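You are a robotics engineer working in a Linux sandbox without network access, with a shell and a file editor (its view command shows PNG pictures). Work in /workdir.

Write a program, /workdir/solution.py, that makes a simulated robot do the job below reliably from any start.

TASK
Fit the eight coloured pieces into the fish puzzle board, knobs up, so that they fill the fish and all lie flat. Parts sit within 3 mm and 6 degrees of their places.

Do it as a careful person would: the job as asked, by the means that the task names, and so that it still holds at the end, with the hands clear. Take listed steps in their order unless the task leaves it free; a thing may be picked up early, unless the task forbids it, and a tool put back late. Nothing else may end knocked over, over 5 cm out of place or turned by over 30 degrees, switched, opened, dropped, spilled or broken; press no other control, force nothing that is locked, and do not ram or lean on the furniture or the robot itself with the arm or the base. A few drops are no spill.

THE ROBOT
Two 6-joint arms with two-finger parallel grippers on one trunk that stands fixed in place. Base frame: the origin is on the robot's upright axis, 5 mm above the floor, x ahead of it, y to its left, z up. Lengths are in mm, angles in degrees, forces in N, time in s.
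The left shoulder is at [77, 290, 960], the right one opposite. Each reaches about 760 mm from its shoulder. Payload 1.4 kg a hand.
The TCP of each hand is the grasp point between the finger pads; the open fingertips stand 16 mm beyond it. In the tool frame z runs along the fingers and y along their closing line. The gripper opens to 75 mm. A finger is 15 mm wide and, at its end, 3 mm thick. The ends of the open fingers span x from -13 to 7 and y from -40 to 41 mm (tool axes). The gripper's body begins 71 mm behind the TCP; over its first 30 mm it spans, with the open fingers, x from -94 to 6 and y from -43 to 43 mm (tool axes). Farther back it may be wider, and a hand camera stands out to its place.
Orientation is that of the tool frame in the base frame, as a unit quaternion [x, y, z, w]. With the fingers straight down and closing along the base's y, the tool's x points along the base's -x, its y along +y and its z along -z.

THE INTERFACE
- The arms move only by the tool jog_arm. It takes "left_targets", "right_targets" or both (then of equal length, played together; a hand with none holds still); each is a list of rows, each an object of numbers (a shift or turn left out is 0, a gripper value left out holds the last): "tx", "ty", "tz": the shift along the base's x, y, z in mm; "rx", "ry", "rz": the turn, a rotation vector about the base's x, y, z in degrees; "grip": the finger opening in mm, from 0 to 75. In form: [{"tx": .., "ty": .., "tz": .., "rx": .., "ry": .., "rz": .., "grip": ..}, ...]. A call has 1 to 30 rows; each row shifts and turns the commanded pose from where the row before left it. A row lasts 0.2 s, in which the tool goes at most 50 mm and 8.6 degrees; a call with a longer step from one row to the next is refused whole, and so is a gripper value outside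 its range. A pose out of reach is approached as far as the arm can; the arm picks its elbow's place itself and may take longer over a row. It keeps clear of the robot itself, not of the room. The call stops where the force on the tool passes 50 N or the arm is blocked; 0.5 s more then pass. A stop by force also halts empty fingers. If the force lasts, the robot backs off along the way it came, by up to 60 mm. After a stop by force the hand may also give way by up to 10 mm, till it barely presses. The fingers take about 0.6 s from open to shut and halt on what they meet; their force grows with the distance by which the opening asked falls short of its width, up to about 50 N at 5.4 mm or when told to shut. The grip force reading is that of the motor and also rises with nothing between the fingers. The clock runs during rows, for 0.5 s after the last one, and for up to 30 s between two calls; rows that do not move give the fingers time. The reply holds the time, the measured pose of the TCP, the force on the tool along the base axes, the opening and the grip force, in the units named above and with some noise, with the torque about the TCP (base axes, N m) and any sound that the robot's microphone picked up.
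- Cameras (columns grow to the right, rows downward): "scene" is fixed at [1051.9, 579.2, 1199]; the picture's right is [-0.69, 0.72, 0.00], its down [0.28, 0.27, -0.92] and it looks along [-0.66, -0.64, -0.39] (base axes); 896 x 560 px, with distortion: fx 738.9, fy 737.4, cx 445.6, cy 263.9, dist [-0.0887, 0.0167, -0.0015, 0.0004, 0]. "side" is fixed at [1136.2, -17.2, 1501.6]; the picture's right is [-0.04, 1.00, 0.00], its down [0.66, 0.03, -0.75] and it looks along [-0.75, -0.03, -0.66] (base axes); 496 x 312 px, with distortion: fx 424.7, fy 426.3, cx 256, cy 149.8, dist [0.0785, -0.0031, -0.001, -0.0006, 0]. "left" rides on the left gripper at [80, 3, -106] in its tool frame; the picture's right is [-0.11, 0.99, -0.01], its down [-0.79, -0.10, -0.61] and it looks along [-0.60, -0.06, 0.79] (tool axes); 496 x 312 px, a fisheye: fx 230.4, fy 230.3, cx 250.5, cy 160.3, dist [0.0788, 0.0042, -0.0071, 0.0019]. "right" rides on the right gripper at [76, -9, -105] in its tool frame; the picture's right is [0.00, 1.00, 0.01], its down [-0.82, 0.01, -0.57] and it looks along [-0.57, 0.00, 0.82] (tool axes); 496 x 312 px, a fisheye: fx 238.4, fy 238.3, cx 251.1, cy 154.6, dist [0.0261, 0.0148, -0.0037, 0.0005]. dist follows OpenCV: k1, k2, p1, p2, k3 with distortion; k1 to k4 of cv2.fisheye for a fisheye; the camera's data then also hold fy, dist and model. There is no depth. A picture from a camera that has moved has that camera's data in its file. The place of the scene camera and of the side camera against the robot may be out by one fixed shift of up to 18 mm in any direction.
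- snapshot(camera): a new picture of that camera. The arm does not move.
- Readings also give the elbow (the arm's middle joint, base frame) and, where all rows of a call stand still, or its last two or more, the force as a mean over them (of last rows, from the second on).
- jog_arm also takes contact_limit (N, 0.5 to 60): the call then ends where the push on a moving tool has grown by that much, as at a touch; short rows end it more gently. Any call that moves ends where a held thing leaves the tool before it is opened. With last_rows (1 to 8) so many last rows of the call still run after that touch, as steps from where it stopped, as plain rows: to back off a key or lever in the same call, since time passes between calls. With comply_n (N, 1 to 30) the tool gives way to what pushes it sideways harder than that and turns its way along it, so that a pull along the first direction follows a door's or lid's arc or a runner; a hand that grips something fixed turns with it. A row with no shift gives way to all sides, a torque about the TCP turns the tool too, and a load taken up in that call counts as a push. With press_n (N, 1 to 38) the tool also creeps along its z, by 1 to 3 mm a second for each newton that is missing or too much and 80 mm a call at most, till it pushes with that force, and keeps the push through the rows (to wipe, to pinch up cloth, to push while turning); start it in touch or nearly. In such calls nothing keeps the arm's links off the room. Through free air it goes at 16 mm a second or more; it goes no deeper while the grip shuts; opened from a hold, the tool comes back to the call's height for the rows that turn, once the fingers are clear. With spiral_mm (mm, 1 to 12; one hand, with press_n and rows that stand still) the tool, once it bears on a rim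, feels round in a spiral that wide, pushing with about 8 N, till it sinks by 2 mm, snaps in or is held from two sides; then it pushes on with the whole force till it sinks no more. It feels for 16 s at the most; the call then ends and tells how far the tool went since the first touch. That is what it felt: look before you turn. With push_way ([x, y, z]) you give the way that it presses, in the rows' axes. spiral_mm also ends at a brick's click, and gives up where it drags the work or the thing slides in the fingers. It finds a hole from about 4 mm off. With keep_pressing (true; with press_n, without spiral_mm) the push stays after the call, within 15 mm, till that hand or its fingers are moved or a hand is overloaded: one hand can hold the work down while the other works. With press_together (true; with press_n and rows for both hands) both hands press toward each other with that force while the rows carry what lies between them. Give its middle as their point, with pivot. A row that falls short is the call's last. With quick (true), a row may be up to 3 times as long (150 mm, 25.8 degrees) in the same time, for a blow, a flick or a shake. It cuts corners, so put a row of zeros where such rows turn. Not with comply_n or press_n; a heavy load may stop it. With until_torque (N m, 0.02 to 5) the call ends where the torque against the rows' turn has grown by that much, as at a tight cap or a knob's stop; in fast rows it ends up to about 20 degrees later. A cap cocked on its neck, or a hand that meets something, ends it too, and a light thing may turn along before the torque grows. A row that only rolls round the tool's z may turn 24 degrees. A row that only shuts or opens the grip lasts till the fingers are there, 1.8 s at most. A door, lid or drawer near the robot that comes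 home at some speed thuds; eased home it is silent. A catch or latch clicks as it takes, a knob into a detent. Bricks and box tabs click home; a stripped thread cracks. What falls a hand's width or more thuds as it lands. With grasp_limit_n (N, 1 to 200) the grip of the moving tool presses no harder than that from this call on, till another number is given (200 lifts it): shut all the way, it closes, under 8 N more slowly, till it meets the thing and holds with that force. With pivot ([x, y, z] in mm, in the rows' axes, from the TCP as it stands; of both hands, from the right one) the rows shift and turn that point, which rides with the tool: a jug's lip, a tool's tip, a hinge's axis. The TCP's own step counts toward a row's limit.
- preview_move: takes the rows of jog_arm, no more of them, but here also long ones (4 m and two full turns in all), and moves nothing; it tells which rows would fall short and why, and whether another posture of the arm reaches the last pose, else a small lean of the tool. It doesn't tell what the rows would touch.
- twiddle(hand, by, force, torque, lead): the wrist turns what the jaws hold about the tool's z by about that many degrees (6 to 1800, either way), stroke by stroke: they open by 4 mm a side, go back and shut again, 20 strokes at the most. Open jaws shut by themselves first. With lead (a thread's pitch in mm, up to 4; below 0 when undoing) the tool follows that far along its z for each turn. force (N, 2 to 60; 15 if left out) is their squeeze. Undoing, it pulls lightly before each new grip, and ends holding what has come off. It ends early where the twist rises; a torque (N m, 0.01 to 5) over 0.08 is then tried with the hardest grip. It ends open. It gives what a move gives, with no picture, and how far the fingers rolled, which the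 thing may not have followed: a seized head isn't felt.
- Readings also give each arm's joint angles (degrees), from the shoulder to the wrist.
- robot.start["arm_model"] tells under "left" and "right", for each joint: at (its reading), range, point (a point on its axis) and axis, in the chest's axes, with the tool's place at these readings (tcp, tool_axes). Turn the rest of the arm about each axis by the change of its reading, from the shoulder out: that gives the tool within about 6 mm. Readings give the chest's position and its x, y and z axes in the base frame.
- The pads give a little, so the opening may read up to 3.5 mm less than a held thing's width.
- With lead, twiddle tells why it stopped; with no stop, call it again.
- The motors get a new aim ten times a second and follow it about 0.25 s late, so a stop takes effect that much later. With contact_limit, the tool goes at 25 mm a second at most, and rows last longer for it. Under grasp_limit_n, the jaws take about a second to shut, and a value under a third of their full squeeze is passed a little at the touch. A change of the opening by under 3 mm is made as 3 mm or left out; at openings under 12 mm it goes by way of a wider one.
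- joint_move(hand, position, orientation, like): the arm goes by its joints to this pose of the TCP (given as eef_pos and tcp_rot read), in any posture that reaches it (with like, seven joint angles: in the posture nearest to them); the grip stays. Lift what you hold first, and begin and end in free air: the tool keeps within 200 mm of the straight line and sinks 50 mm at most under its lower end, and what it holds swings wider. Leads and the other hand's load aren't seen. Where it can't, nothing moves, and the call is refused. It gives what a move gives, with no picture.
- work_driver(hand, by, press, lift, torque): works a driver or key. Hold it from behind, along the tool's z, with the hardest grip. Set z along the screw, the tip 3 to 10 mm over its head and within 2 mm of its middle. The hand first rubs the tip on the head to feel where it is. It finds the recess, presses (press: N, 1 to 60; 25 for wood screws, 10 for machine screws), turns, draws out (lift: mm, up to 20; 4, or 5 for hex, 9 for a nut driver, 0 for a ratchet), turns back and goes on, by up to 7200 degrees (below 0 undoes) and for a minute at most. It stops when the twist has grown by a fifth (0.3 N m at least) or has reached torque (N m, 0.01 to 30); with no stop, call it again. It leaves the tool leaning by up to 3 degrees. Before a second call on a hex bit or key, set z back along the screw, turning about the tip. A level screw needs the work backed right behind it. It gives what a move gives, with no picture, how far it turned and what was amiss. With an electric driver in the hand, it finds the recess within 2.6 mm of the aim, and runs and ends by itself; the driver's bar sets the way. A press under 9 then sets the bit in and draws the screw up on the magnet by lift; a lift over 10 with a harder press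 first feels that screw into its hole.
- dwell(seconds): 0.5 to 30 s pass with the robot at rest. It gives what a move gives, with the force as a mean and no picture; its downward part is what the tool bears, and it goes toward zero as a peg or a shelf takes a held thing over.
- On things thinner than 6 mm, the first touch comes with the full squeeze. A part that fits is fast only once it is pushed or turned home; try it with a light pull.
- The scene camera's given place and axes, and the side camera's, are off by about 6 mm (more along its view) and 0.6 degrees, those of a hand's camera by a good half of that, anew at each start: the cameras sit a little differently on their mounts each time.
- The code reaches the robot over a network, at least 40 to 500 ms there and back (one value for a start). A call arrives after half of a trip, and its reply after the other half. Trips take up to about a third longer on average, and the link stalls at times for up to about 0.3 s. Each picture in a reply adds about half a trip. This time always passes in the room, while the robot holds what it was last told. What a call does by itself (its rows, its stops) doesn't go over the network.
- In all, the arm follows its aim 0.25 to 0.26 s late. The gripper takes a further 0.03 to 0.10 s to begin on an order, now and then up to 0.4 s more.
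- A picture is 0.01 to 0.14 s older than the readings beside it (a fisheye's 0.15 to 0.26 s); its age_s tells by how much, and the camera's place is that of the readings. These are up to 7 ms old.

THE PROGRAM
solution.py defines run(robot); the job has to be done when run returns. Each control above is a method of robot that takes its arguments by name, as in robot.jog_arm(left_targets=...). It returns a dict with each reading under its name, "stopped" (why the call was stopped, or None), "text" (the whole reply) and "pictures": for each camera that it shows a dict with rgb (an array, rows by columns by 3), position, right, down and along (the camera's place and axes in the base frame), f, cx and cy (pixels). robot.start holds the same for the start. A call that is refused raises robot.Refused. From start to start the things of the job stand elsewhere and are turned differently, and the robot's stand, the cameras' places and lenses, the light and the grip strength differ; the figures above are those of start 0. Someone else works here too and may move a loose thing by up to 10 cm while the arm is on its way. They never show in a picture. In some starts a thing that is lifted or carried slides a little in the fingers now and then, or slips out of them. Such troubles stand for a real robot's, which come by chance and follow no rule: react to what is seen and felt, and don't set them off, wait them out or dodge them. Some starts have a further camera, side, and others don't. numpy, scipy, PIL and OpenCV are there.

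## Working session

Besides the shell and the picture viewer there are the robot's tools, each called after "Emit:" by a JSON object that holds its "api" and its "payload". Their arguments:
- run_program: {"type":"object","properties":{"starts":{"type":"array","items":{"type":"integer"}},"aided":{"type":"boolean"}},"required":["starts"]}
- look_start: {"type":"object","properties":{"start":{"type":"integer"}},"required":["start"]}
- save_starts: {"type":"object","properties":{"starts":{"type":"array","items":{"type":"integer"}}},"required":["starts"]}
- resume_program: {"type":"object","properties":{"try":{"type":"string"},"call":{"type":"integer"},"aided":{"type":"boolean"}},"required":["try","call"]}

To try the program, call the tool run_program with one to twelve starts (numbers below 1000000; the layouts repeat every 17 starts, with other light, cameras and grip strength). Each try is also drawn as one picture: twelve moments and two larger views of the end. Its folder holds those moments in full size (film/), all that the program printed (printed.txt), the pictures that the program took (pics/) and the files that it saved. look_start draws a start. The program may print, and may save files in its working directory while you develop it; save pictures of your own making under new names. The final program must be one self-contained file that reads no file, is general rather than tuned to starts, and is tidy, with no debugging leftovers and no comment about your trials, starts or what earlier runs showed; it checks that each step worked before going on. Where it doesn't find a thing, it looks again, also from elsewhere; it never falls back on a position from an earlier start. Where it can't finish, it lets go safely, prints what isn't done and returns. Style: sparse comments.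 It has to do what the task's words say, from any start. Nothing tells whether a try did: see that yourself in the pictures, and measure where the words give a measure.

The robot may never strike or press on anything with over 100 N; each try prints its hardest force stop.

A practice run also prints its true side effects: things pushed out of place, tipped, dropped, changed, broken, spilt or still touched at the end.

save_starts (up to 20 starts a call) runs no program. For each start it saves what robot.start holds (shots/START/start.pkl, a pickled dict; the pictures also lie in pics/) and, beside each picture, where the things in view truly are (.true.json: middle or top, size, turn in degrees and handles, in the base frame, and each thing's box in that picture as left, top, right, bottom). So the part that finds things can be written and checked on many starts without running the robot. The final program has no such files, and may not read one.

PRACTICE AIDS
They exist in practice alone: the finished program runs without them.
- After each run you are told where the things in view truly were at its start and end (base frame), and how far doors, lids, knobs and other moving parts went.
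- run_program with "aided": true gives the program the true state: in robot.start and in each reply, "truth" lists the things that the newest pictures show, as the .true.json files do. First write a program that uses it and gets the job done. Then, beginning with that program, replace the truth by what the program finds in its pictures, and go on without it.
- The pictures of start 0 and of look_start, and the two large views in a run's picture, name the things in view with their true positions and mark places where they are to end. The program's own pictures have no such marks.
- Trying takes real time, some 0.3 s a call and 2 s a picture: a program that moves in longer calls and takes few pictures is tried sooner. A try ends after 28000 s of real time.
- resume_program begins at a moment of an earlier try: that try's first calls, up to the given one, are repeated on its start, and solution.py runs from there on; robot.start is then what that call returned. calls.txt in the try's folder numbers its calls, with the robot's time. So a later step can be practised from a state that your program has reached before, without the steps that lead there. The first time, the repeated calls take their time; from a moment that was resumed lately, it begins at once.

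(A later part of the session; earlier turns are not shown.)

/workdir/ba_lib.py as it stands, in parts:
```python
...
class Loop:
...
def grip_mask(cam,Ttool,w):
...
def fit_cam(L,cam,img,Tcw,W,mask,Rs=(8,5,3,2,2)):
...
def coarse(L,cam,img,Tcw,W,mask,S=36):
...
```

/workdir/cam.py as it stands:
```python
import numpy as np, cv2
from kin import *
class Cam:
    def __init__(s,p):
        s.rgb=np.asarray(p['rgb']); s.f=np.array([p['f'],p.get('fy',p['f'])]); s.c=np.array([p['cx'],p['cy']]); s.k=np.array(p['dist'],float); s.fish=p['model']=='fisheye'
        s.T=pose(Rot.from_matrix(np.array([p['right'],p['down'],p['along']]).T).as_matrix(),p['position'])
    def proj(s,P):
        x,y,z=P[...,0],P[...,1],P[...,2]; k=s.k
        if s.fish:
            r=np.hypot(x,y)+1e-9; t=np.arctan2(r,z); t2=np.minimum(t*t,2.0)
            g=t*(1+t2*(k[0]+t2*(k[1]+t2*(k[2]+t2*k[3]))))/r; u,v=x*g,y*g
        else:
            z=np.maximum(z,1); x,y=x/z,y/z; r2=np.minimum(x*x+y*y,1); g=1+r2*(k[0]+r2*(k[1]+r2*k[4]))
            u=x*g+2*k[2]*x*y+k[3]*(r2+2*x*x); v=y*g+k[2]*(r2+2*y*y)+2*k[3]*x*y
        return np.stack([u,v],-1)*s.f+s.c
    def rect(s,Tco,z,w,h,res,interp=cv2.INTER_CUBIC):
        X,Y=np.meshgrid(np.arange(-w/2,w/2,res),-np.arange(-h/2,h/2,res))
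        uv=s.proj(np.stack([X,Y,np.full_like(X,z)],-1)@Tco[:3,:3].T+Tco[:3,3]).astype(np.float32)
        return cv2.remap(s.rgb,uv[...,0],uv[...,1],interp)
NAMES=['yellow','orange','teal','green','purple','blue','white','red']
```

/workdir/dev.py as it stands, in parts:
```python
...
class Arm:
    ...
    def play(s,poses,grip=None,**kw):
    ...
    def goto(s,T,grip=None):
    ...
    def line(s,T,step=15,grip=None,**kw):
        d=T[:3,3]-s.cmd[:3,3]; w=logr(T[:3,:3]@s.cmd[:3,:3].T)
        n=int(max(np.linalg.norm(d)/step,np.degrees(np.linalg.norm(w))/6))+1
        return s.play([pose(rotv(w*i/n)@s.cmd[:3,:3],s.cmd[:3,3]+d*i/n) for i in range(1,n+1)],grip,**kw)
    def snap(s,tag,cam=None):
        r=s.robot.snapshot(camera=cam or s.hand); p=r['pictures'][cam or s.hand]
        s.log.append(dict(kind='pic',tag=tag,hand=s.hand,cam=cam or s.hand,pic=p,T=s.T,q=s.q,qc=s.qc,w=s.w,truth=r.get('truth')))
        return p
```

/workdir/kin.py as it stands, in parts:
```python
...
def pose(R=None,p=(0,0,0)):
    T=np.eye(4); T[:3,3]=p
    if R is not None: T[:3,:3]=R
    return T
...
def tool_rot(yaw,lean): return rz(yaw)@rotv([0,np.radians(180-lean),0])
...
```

Emit:
{"api": "run_program", "payload": {"starts": [8], "aided": true}}

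```text
start 8: the program ran to its end; ended at 290 s after 206 calls; force stops 0; side effects: none; picture: runs/008_start8/film.png
truly, at the start (base frame, mm): fish puzzle board middle [431.0, -149.0, 752.0], turned -6.0 degrees; yellow puzzle piece middle [330.0, -431.0, 756.0], turned 108.0 degrees; teal puzzle piece middle [361.0, 46.0, 756.0], turned -37.0 degrees; white puzzle piece middle [367.0, 177.0, 756.0], turned 158.0 degrees; orange puzzle piece middle [463.0, -331.0, 756.0], turned -9.0 degrees; blue puzzle piece middle [502.0, -457.0, 756.0], turned 64.0 degrees; red puzzle piece middle [334.0, -333.0, 756.0], turned 76.0 degrees; green puzzle piece middle [474.0, 159.0, 756.0], turned -62.0 degrees; purple puzzle piece middle [374.0, 305.0, 756.0], turned 63.0 degrees; flat table carton first short flap middle [615.0, 147.0, 806.0], turned to -0.0 degrees (shut 0.0, open 110.0); flat table carton back long flap middle [613.0, 219.0, 810.0], turned to -0.0 degrees (shut 0.0, open 110.0); carving wrapped in paper middle [700.0, -228.0, 756.0], turned 167.0 degrees; pale pink wrapping sheet middle [694.0, -345.0, 746.0], its own corners [[806.0, -427.0, 742.0], [814.0, -271.0, 753.0], [583.0, -262.0, 749.0], [575.0, -417.0, 747.0]], 100% lying open; pale pink wrapping sheet middle [711.0, -376.0, 754.0], its own corners [[761.0, -507.0, 756.0], [813.0, -282.0, 765.0], [659.0, -246.0, 770.0], [609.0, -469.0, 742.0]], 100% lying open; flat table carton front long flap middle [660.0, 203.0, 810.0], turned to -0.0 degrees (shut 0.0, open 110.0); flat table carton middle [637.0, 211.0, 772.0], turned 71.0 degrees
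truly, at the end (base frame, mm): fish puzzle board middle [431.0, -149.0, 752.0], turned -6.0 degrees; yellow puzzle piece middle [330.0, -431.0, 756.0], turned 108.0 degrees; teal puzzle piece middle [361.0, 46.0, 756.0], turned -37.0 degrees; white puzzle piece middle [367.0, 177.0, 756.0], turned 158.0 degrees; orange puzzle piece middle [463.0, -331.0, 756.0], turned -9.0 degrees; blue puzzle piece middle [502.0, -457.0, 756.0], turned 64.0 degrees; red puzzle piece middle [334.0, -333.0, 756.0], turned 76.0 degrees; green puzzle piece middle [474.0, 159.0, 756.0], turned -62.0 degrees; purple puzzle piece middle [374.0, 305.0, 756.0], turned 63.0 degrees; carving wrapped in paper middle [700.0, -228.0, 756.0], turned 167.0 degrees; pale pink wrapping sheet middle [694.0, -345.0, 746.0], its own corners [[806.0, -427.0, 742.0], [814.0, -271.0, 753.0], [583.0, -262.0, 749.0], [575.0, -417.0, 747.0]], 100% lying open; flat table carton first short flap middle [615.0, 147.0, 806.0], turned to -0.0 degrees (shut 0.0, open 110.0); pale pink wrapping sheet middle [711.0, -376.0, 754.0], its own corners [[761.0, -507.0, 756.0], [813.0, -282.0, 765.0], [659.0, -246.0, 770.0], [609.0, -469.0, 742.0]], 100% lying open; white wrapping sheet middle [801.0, 6.0, 742.0], its own corners [[842.0, -240.0, 742.0], [1008.0, 146.0, 742.0], [760.0, 253.0, 743.0], [594.0, -134.0, 741.0]], 100% lying open; flat table carton back long flap middle [613.0, 219.0, 810.0], turned to -0.0 degrees (shut 0.0, open 110.0); white wrapping sheet middle [809.0, -4.0, 742.0], its own corners [[860.0, -248.0, 741.0], [1009.0, 144.0, 742.0], [757.0, 240.0, 742.0], [608.0, -152.0, 741.0]], 100% lying open
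truly, parts that move: flat table carton first short flap turns from 0 (shut) to 110 (open) degrees: -0 at the start, -0 to -0 on the way, -0 at the end; flat table carton back long flap turns from 0 (shut) to 110 (open) degrees: -0 at the start, -0 to -0 on the way, -0 at the end; flat table carton front long flap turns from 0 (shut) to 110 (open) degrees: -0 at the start, -0 to -0 on the way, -0 at the end
```

```bash
cd /workdir && python3 rep.py $(ls runs | tail -1)
```

```text
008_start8 dither true-cmd sd [0.84 0.8  0.96 0.09 0.16 0.11] true-read sd [0.25 0.44 0.13 0.04 0.05 0.05] 
     q-qc [ 0.06  0.33  0.18  0.17 -0.03  0.18] sd [0.08 0.09 0.19 0.19 0.07 0.04] 0.98
008_start8 dither2 true-cmd sd [0.31 0.77 0.46 0.04 0.11 0.03] true-read sd [0.2  0.39 0.1  0.06 0.05 0.09] 
     q-qc [ 0.16  0.1   0.34 -0.12  0.11  0.24] sd [0.06 0.14 0.17 0.17 0.06 0.07] 0.98
0 [[-0.01  0.   -0.    0.    0.    0.09 -0.    0.01 -0.    0.    0.   -0.    0.   -0.01]
 [ 0.    0.1   0.1   0.    0.    0.    0.1  -0.1   0.    0.    0.    0.    0.    0.  ]
 [ 0.02  0.02  0.02  0.02  0.02  0.07  0.01  0.01  0.03  0.02  0.02  0.02  0.03  0.03]]
1 [[-0.02 -0.02  0.02  0.01  0.    0.24  0.15  0.01 -0.01 -0.62 -0.11 -0.33 -0.96 -0.7 ]
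 [ 0.1   0.    0.    0.    0.    0.2   0.2  -0.1   0.   -0.5  -0.2  -0.3  -0.9  -0.7 ]
 [ 0.03  0.08  0.02  0.07  0.02  0.02  0.03  0.01  0.01  0.05  0.13  0.05  0.05  0.04]]
2 [[-0.03  0.01  0.18  0.12  0.13  0.41  0.02 -0.01  0.   -0.01  0.   -0.03 -0.24 -0.27]
 [ 0.    0.    0.2   0.1   0.2   0.4   0.    0.    0.    0.    0.    0.   -0.3  -0.3 ]
 [ 0.23  0.17  0.03  0.02  0.02  0.05  0.02  0.04  0.01  0.01  0.01  0.04  0.04  0.03]]
3 [[ 0.15  0.13  0.38  0.34  0.32  0.35  0.18  0.02 -0.01 -0.14 -0.04 -0.03 -0.23 -0.29]
 [ 0.2   0.2   0.3   0.3   0.3   0.4   0.2   0.    0.   -0.2   0.   -0.1  -0.2  -0.2 ]
 [ 0.03  0.03  0.03  0.01  0.01  0.03  0.03  0.02  0.02  0.03  0.02  0.04  0.01  0.08]]
4 [[ 0.02 -0.02  0.13 -0.01  0.01  0.07  0.07  0.   -0.01  0.02 -0.   -0.01  0.   -0.12]
 [ 0.    0.    0.    0.    0.    0.1   0.1   0.   -0.1   0.    0.    0.    0.   -0.1 ]
 [ 0.02  0.03  0.04  0.04  0.01  0.06  0.04  0.04  0.06  0.02  0.03  0.01  0.02  0.02]]
5 [[-0.01  0.01  0.2   0.31  0.26  0.29  0.22  0.03 -0.02 -0.14 -0.05  0.03 -0.26 -0.15]
 [ 0.    0.    0.2   0.3   0.3   0.3   0.2   0.    0.   -0.1   0.   -0.1  -0.2  -0.2 ]
 [ 0.03  0.04  0.01  0.02  0.05  0.01  0.03  0.01  0.    0.01  0.02  0.04  0.02  0.01]]
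```

```bash
cd /workdir
python3 -c "
import pickle
from ba_lib import *
from PIL import Image
d=pickle.load(open('shots/1/start.pkl','rb')); c=Cam(d['pictures']['scene']); T=pose(Rot.from_quat(d['right_tcp_rot']).as_matrix(),d['right_eef_pos'])
ims=[]
P=pose(np.array([[1,0,0],[0,0,1],[0,-1,0.]]))
a=c.rect(inv(c.T)@T@pose(None,[-10,0,-70])@P,37.5,280,220,1/3)
for k in range(0,840,60): a[:,k]=(0,200,0)
for k in range(0,660,60): a[k]=(0,200,0)
acc=[]
for s in range(34):
  d=pickle.load(open(f'shots/{s}/start.pkl','rb'))
  for h in('left','right'):
    c=Cam(d['pictures'][h]); T=pose(Rot.from_quat(d[h+'_tcp_rot']).as_matrix(),d[h+'_eef_pos'])
    acc.append(c.rect(inv(c.T)@T@pose(np.array([[0,0,1],[1,0,0],[0,1,0.]]),[0,0,-30]),0,168,132,1/5))
    if s<5: print((inv(T)@c.T)[:3,3].round(),(inv(T)@c.T)[:3,2].round(2))
b=np.median(acc,0).astype(np.uint8)
for k in range(20,840,50): b[:,k]=(0,200,0)
for k in range(30,660,50): b[k]=(0,200,0)
Image.fromarray(np.hstack([(255*(a/255)**.6).astype(np.uint8),b])).save('my/a.png')
"

```

```text
[  81.    3. -105.] [-0.6  -0.06  0.79]
[  76.   -8. -106.] [-0.57 -0.    0.82]
[  80.    7. -107.] [-0.55 -0.03  0.83]
[  81.   -4. -109.] [-0.57  0.08  0.82]
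[  80.   11. -107.] [-0.63 -0.12  0.77]
[  85.   -4. -112.] [-0.56  0.11  0.82]
[  88.   12. -107.] [-0.59  0.01  0.81]
[  87.   -5. -111.] [-0.6   0.07  0.8 ]
[  84.   11. -105.] [-0.64 -0.03  0.77]
[  79.  -10. -107.] [-0.56  0.07  0.83]
```

View /workdir/my/a.png

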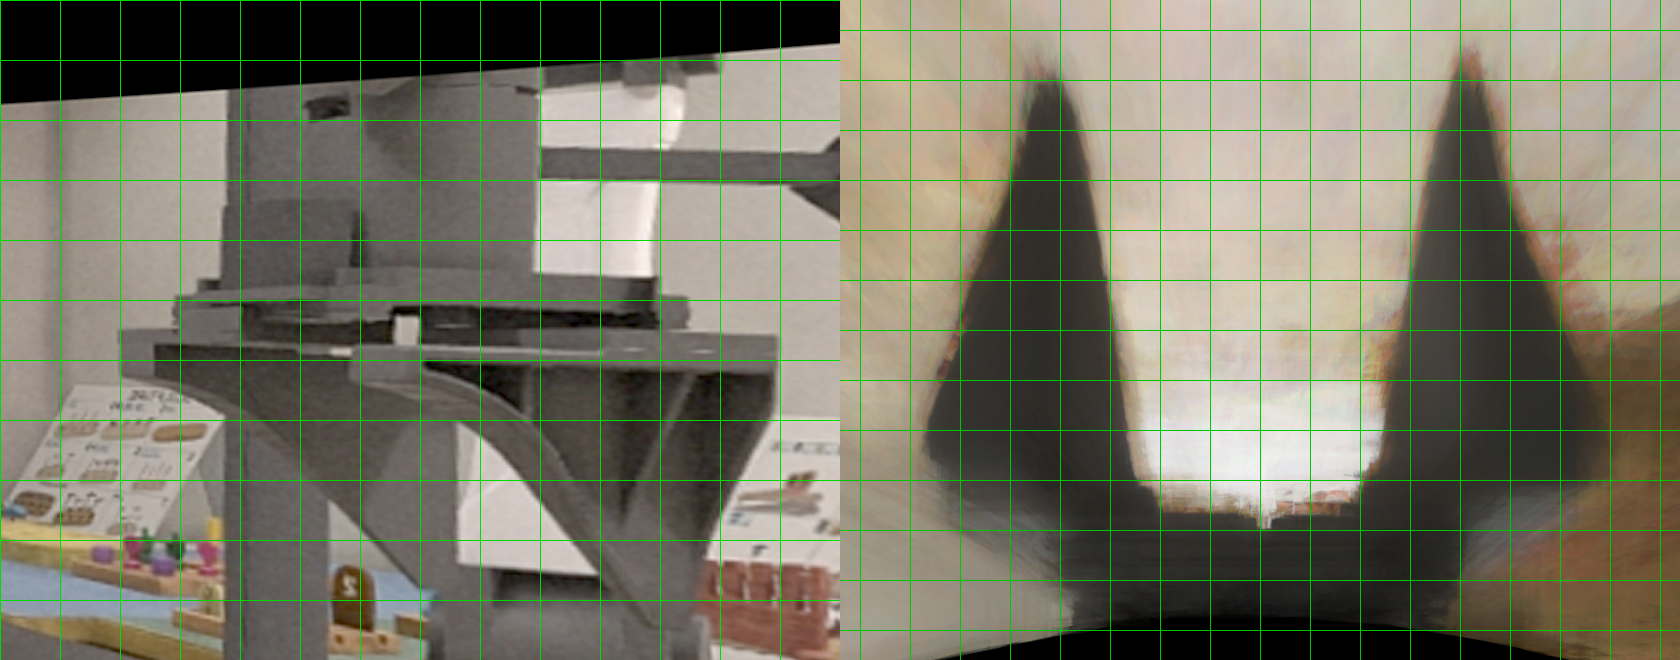

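```bash
cd /workdir && cat > solution.py <<'EOF'
import sys; sys.path.append('/workdir')
from dev import *
def run(robot):
    log=[]
    try: go(robot,log)
    finally: pickle.dump((robot.start,log),open('log.pkl','wb'))
def go(robot,log):
    T={t['name']:t for t in robot.start['truth']}
    A={h:Arm(robot,h,log) for h in('left','right')}; a=A['right']; l=A['left']
    l.goto(pose(tool_rot(-80,50),[430,110,930]))
    a.goto(pose(tool_rot(10,0),[450,-40,950]),grip=14)
    l.goto(pose(tool_rot(-80,50),[447,40,930])); l.snap('side'); log[-1]['other']=a.T
    l.goto(pose(tool_rot(-80,50),[430,110,930]))
    l.goto(pose(tool_rot(30,0),[230,400,980]))
    b=T['fish puzzle board']; z0=b['foot_top_z'][0]; c=np.array(b['centre'])
    for lean in(-15,0,20,35):
        G=pose(tool_rot(80,lean),[c[0]-20,c[1],z0+17+16])
        a.goto(pose(None,[0,0,35])@G,grip=14); a.snap(('free',lean))
        a.line(pose(None,[0,0,-17])@G,step=6); a.snap(('touch',lean)); print(lean,a.T[:3,3]-G[:3,3],a.f)
        a.line(pose(None,[0,0,35])@G)
    for w in(30,75,0,20):
        a.play([a.cmd],grip=w); a.snap(('w',w)); print(a.w,a.r['right_finger_force'])
    r=a.line(pose(None,[0,0,-30])@G,contact_limit=6); print(r['text'][-700:],a.T[:3,3]-G[:3,3],a.f)
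    for i in range(3): a.line(pose(None,[0,0,15])@a.cmd); print(a.T[:3,3]-G[:3,3],a.f)
EOF
```

```text
(no output)
```

Emit:
{"api": "run_program", "payload": {"starts": [8], "aided": true}}

```text
start 8: the program crashed; ended at 5 s after 1 calls; force stops 0; side effects: none; picture: runs/009_start8/film.png
truly, at the start (base frame, mm): fish puzzle board middle [431.0, -149.0, 752.0], turned -6.0 degrees; yellow puzzle piece middle [330.0, -431.0, 756.0], turned 108.0 degrees; teal puzzle piece middle [361.0, 46.0, 756.0], turned -37.0 degrees; white puzzle piece middle [367.0, 177.0, 756.0], turned 158.0 degrees; orange puzzle piece middle [463.0, -331.0, 756.0], turned -9.0 degrees; blue puzzle piece middle [502.0, -457.0, 756.0], turned 64.0 degrees; red puzzle piece middle [334.0, -333.0, 756.0], turned 76.0 degrees; green puzzle piece middle [474.0, 159.0, 756.0], turned -62.0 degrees; purple puzzle piece middle [374.0, 305.0, 756.0], turned 63.0 degrees; flat table carton first short flap middle [615.0, 147.0, 806.0], turned to -0.0 degrees (shut 0.0, open 110.0); flat table carton back long flap middle [613.0, 219.0, 810.0], turned to -0.0 degrees (shut 0.0, open 110.0); carving wrapped in paper middle [700.0, -228.0, 756.0], turned 167.0 degrees; pale pink wrapping sheet middle [694.0, -345.0, 746.0], its own corners [[806.0, -427.0, 742.0], [814.0, -271.0, 753.0], [583.0, -262.0, 749.0], [575.0, -417.0, 747.0]], 100% lying open; pale pink wrapping sheet middle [711.0, -376.0, 754.0], its own corners [[761.0, -507.0, 756.0], [813.0, -282.0, 765.0], [659.0, -246.0, 770.0], [609.0, -469.0, 742.0]], 100% lying open; flat table carton front long flap middle [660.0, 203.0, 810.0], turned to -0.0 degrees (shut 0.0, open 110.0); flat table carton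 middle [637.0, 211.0, 772.0], turned 71.0 degrees
truly, at the end (base frame, mm): fish puzzle board middle [431.0, -149.0, 752.0], turned -6.0 degrees; yellow puzzle piece middle [330.0, -431.0, 756.0], turned 108.0 degrees; teal puzzle piece middle [361.0, 46.0, 756.0], turned -37.0 degrees; white puzzle piece middle [367.0, 177.0, 756.0], turned 158.0 degrees; orange puzzle piece middle [463.0, -331.0, 756.0], turned -9.0 degrees; blue puzzle piece middle [502.0, -457.0, 756.0], turned 64.0 degrees; red puzzle piece middle [334.0, -333.0, 756.0], turned 76.0 degrees; green puzzle piece middle [474.0, 159.0, 756.0], turned -62.0 degrees; purple puzzle piece middle [374.0, 305.0, 756.0], turned 63.0 degrees; flat table carton first short flap middle [615.0, 147.0, 806.0], turned to -0.0 degrees (shut 0.0, open 110.0); flat table carton back long flap middle [613.0, 219.0, 810.0], turned to -0.0 degrees (shut 0.0, open 110.0); flat table carton front long flap middle [660.0, 203.0, 810.0], turned to -0.0 degrees (shut 0.0, open 110.0); flat table carton middle [637.0, 211.0, 772.0], turned 71.0 degrees; flat table carton second short flap middle [659.0, 275.0, 806.0], turned to -0.0 degrees (shut 0.0, open 110.0); dark red pen middle [703.0, 201.0, 748.0], turned 71.0 degrees; tall table carton first short flap middle [674.0, 412.0, 879.0], turned to -0.0 degrees (shut 0.0, open 110.0)
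truly, parts that move: flat table carton first short flap turns from 0 (shut) to 110 (open) degrees: -0 at the start, -0 to -0 on the way, -0 at the end; flat table carton back long flap turns from 0 (shut) to 110 (open) degrees: -0 at the start, -0 to -0 on the way, -0 at the end; flat table carton front long flap turns from 0 (shut) to 110 (open) degrees: -0 at the start, -0 to -0 on the way, -0 at the end; flat table carton second short flap turns from 0 (shut) to 110 (open) degrees: -0 at the start, -0 to -0 on the way, -0 at the end; tall table carton first short flap turns from 0 (shut) to 110 (open) degrees: -0 at the start, -0 to -0 on the way, -0 at the end
Traceback (most recent call last):
  File "solution.py", line 5, in run
    try: go(robot,log)
         ~~^^^^^^^^^^^
  File "solution.py", line 11, in go
    a.goto(pose(tool_rot(10,0),[450,-40,950]),grip=14)
    ~~~~~~^^^^^^^^^^^^^^^^^^^^^^^^^^^^^^^^^^^^^^^^^^^^
  File "/workdir/dev.py", line 27, in goto
    assert s.k.margin(q)>3.5,(T,q)
           ^^^^^^^^^^^^^^^^^
AssertionError: (array([[-9.84807753e-01, -1.73648178e-01,  1.20604166e-16,
         4.50000000e+02],
       [-1.73648178e-01,  9.84807753e-01,  2.12657685e-17,
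        -4.00000000e+01],
       [-1.22464680e-16,  0.00000000e+00, -1.00000000e+00,
         9.50000000e+02],
       [ 0.00000000e+00,  0.00000000e+00,  0.00000000e+00,
         1.00000000e+00]]), None)
```

```bash
cd /workdir && cat > t1.py <<'EOF'
from ba_lib import *
import glob
from PIL import Image
np.set_printoptions(linewidth=200,suppress=True,precision=2)
M=pickle.load(open('asm.pkl','rb'))[0]; L={n:Loop(d,1.5) for n,d in M.items()}
st,log=pickle.load(open(glob.glob('runs/009*')[0]+'/log.pkl','rb')); t=st['truth'][0]; sc=t['size'][0]/280; z0=t['foot_top_z'][0]
W={'board':pose(rz(t['yaw']),np.r_[np.array(t['centre'][:2])/sc,0])}; ims=[]
for l in log:
    if l['kind']!='pic': continue
    cam=Cam(l['pic'])
    if l['tag']=='side':
        a=cam.rect(inv(cam.T)@l['other']@pose(None,[0,0,-60])@pose(np.array([[1,0,0],[0,0,1],[0,-1,0.]])),7,248,208,1/4); a=(255*(a/255)**.6).astype(np.uint8)
        a[:,16::80]=(0,200,0); a[16::80]=(0,200,0); continue
    mask=grip_mask(cam,l['T'],l['w']); img=cv2.GaussianBlur(cam.rgb.astype(np.float32),(0,0),0.6)
    Tc=cam.T.copy(); Tc[:3,3]=(Tc[:3,3]-[0,0,z0])/sc
    T,s=max([fit_cam(L,cam,img,T,W,mask,(8,5,3,2,2,2)) for T in coarse(L,cam,img,inv(Tc),W,mask)],key=lambda x:x[1]); X=inv(cam.T)@l['T']
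    Tm=inv(T); Tm[:3,3]=Tm[:3,3]*sc; Tm=Tm@X
    print(l['tag'],round(s,2),'tcp above floor',(Tm[2,3]-16*sc).round(1),'down in tool',-Tm[2,:3],'read',(l['T'][2,3]-z0-16*sc).round(1))
    if l['tag'] in[('touch',0),('touch',35),('w',30)]: ims.append(cam.rgb)
b=np.vstack(ims)[:832]
Image.fromarray(np.hstack([a,b])).save('my/a.png')
EOF
python3 t1.py
```

```text
Traceback (most recent call last):
  File "/workdir/t1.py", line 20, in <module>
    b=np.vstack(ims)[:832]
      ~~~~~~~~~^^^^^
ValueError: need at least one array to concatenate
```

View /workdir/my/a.png

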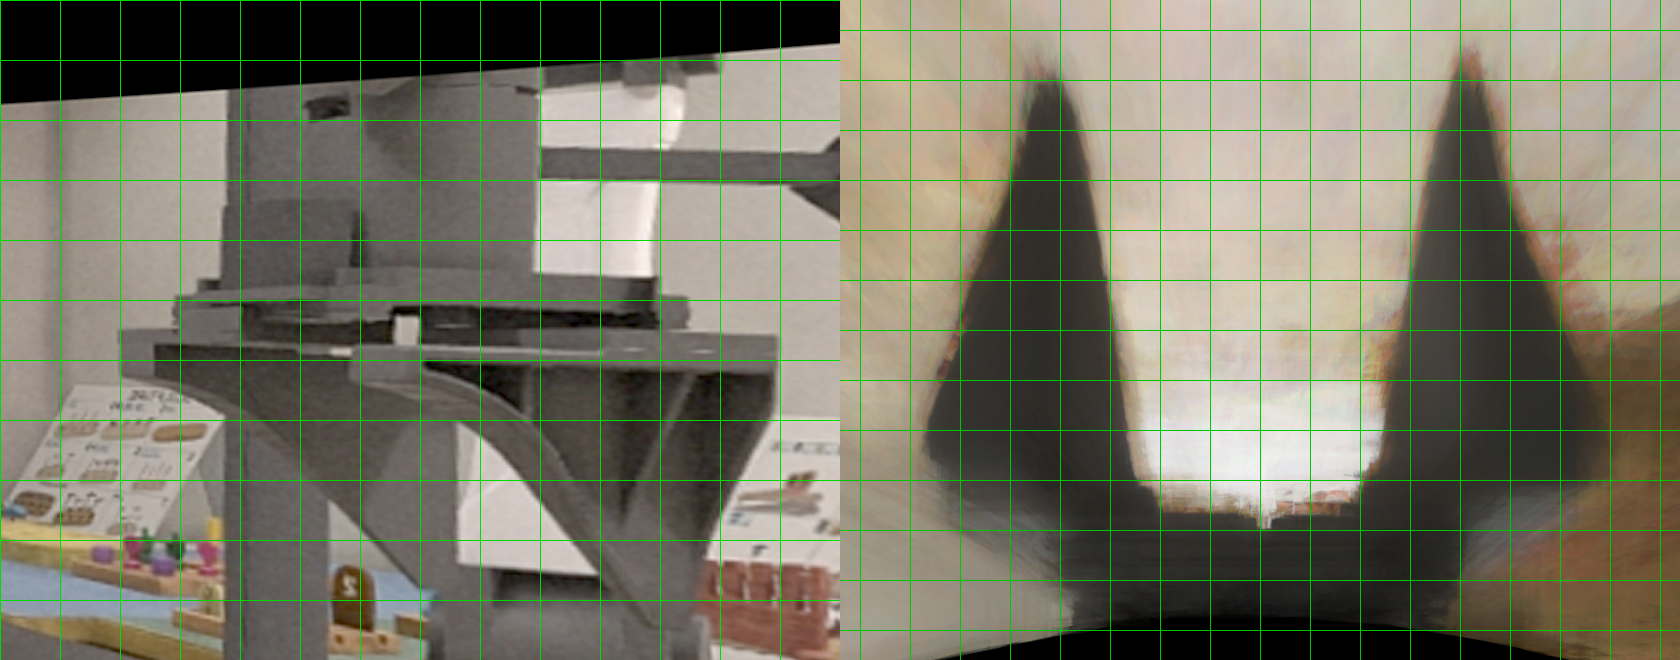

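```bash
cd /workdir && sed -i 's/\[430,110,930\]/[350,90,900]/g; s/\[450,-40,950\]/[380,-70,900]/; s/\[447,40,930\]/[350,10,890]/' solution.py && sed -i 's/runs\/009/runs\/010/' t1.py
```

```text
(no output)
```

Emit:
{"api": "run_program", "payload": {"starts": [8], "aided": true}}

```text
start 8: the program ran to its end; ended at 60 s after 38 calls; force stops 0; side effects: none; picture: runs/010_start8/film.png
truly, at the start (base frame, mm): fish puzzle board middle [431.0, -149.0, 752.0], turned -6.0 degrees; yellow puzzle piece middle [330.0, -431.0, 756.0], turned 108.0 degrees; teal puzzle piece middle [361.0, 46.0, 756.0], turned -37.0 degrees; white puzzle piece middle [367.0, 177.0, 756.0], turned 158.0 degrees; orange puzzle piece middle [463.0, -331.0, 756.0], turned -9.0 degrees; blue puzzle piece middle [502.0, -457.0, 756.0], turned 64.0 degrees; red puzzle piece middle [334.0, -333.0, 756.0], turned 76.0 degrees; green puzzle piece middle [474.0, 159.0, 756.0], turned -62.0 degrees; purple puzzle piece middle [374.0, 305.0, 756.0], turned 63.0 degrees; flat table carton first short flap middle [615.0, 147.0, 806.0], turned to -0.0 degrees (shut 0.0, open 110.0); flat table carton back long flap middle [613.0, 219.0, 810.0], turned to -0.0 degrees (shut 0.0, open 110.0); carving wrapped in paper middle [700.0, -228.0, 756.0], turned 167.0 degrees; pale pink wrapping sheet middle [694.0, -345.0, 746.0], its own corners [[806.0, -427.0, 742.0], [814.0, -271.0, 753.0], [583.0, -262.0, 749.0], [575.0, -417.0, 747.0]], 100% lying open; pale pink wrapping sheet middle [711.0, -376.0, 754.0], its own corners [[761.0, -507.0, 756.0], [813.0, -282.0, 765.0], [659.0, -246.0, 770.0], [609.0, -469.0, 742.0]], 100% lying open; flat table carton front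 long flap middle [660.0, 203.0, 810.0], turned to -0.0 degrees (shut 0.0, open 110.0); flat table carton middle [637.0, 211.0, 772.0], turned 71.0 degrees
truly, at the end (base frame, mm): fish puzzle board middle [431.0, -149.0, 752.0], turned -6.0 degrees; yellow puzzle piece middle [330.0, -431.0, 756.0], turned 108.0 degrees; teal puzzle piece middle [361.0, 46.0, 756.0], turned -37.0 degrees; white puzzle piece middle [367.0, 177.0, 756.0], turned 158.0 degrees; orange puzzle piece middle [463.0, -331.0, 756.0], turned -9.0 degrees; blue puzzle piece middle [502.0, -457.0, 756.0], turned 64.0 degrees; red puzzle piece middle [334.0, -333.0, 756.0], turned 76.0 degrees; green puzzle piece middle [474.0, 159.0, 756.0], turned -62.0 degrees; purple puzzle piece middle [374.0, 305.0, 756.0], turned 63.0 degrees; carving wrapped in paper middle [700.0, -228.0, 756.0], turned 167.0 degrees; pale pink wrapping sheet middle [694.0, -345.0, 746.0], its own corners [[806.0, -427.0, 742.0], [814.0, -271.0, 753.0], [583.0, -262.0, 749.0], [575.0, -417.0, 747.0]], 100% lying open; flat table carton first short flap middle [615.0, 147.0, 806.0], turned to -0.0 degrees (shut 0.0, open 110.0); pale pink wrapping sheet middle [711.0, -376.0, 754.0], its own corners [[761.0, -507.0, 756.0], [813.0, -282.0, 765.0], [659.0, -246.0, 770.0], [609.0, -469.0, 742.0]], 100% lying open; flat table carton back long flap middle [613.0, 219.0, 810.0], turned to -0.0 degrees (shut 0.0, open 110.0); white wrapping sheet middle [801.0, 6.0, 742.0], its own corners [[842.0, -240.0, 742.0], [1008.0, 146.0, 742.0], [760.0, 253.0, 743.0], [594.0, -134.0, 741.0]], 100% lying open; flat table carton middle [637.0, 211.0, 772.0], turned 71.0 degrees
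truly, parts that move: flat table carton first short flap turns from 0 (shut) to 110 (open) degrees: -0 at the start, -0 to -0 on the way, -0 at the end; flat table carton back long flap turns from 0 (shut) to 110 (open) degrees: -0 at the start, -0 to -0 on the way, -0 at the end; flat table carton front long flap turns from 0 (shut) to 110 (open) degrees: -0 at the start, -0 to -0 on the way, -0 at the end; flat table carton second short flap turns from 0 (shut) to 110 (open) degrees: -0 at the start, -0 to -0 on the way, -0 at the end
-15 [2.6 6.7 1.4] [-1.9  0.   6.5]
0 [ 4.3  1.5 -1.2] [-1.5  0.2  5.2]
20 [ 4.1  1.4 -1.3] [-0.6 -0.1  8.1]
35 [ 2.9  0.5 -2.1] [-1.  -1.3  9.5]
30.0 0.1
74.8 0.1
0.0 42.3
20.0 0.1
STOP stopped in row 5 (right hand): the force on the tool changed by as much as was asked; the commanded pose now lies on the row's line, as far along as the tool got
0.0, -6.0, 0.0, 112.0, 75.2, 89.5, -0.8]
left_elbow: [52.9, 295.9, 1223.1]
right_eef_pos: [415.3, -147.8, 772.3]
right_tcp_rot: [-0.611, 0.73, 0.193, 0.237]
right_force: [0.3, -0.8, 2.7]
right_torque: [-0.04, 0.03, 0.01]
right_grip_width: 20.0
right_finger_force: 0.4
right_joint angles: [15.1, 31.4, 0.0, 118.3, 12.8, 58.5, -59.8]
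right_elbow: [212.0, -258.9, 1185.1]
right joints allow a turn about the tool's z of: [190.0, -50.0]
chest position: [-0.2, 0.2, 960.0]
chest axes: [[1.0, 0.0, 0.0001], [0.0, 1.0, 0.0], [-0.0001, 0.0, 1.0]]
stopped in row 5 (right hand): the force on the tool changed by as much as was asked; the commanded pose now lies on the row's line, as far along as the tool got [ 4.3  1.2 -1.7] [ 0.3 -0.8  2.7]
[-0.5  0.2  3.2] [ 0.6  0.  -3.3]
[ 0.5  0.2 18.1] [ 0.   0.4 -4.5]
[-0.1  0.1 32.7] [ 0.  -0.1 -2.7]
```

```bash
cd /workdir && python3 t1.py
```

```text
('free', -15) 0.98 tcp above floor 59.6 down in tool [-0.22  0.04  0.98] read 59.8
('touch', -15) 0.98 tcp above floor 17.5 down in tool [-0.22  0.04  0.97] read 17.4
('free', 0) 0.93 tcp above floor 48.0 down in tool [-0.04  0.02  1.  ] read 47.1
('touch', 0) 0.96 tcp above floor 16.0 down in tool [0.01 0.05 1.  ] read 14.8
('free', 20) 0.94 tcp above floor 45.4 down in tool [0.3  0.01 0.95] read 44.4
('touch', 20) 0.94 tcp above floor 16.9 down in tool [0.34 0.05 0.94] read 14.7
('free', 35) 0.98 tcp above floor 41.5 down in tool [ 0.51 -0.    0.86] read 41.2
('touch', 35) 0.95 tcp above floor 16.0 down in tool [0.58 0.04 0.82] read 13.9
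('w', 30) 0.96 tcp above floor 41.7 down in tool [0.57 0.01 0.82] read 40.5
('w', 75) 0.96 tcp above floor 41.7 down in tool [0.57 0.01 0.82] read 40.5
('w', 0) 0.97 tcp above floor 41.7 down in tool [0.57 0.01 0.82] read 40.5
('w', 20) 0.96 tcp above floor 41.7 down in tool [0.57 0.01 0.82] read 40.5
```

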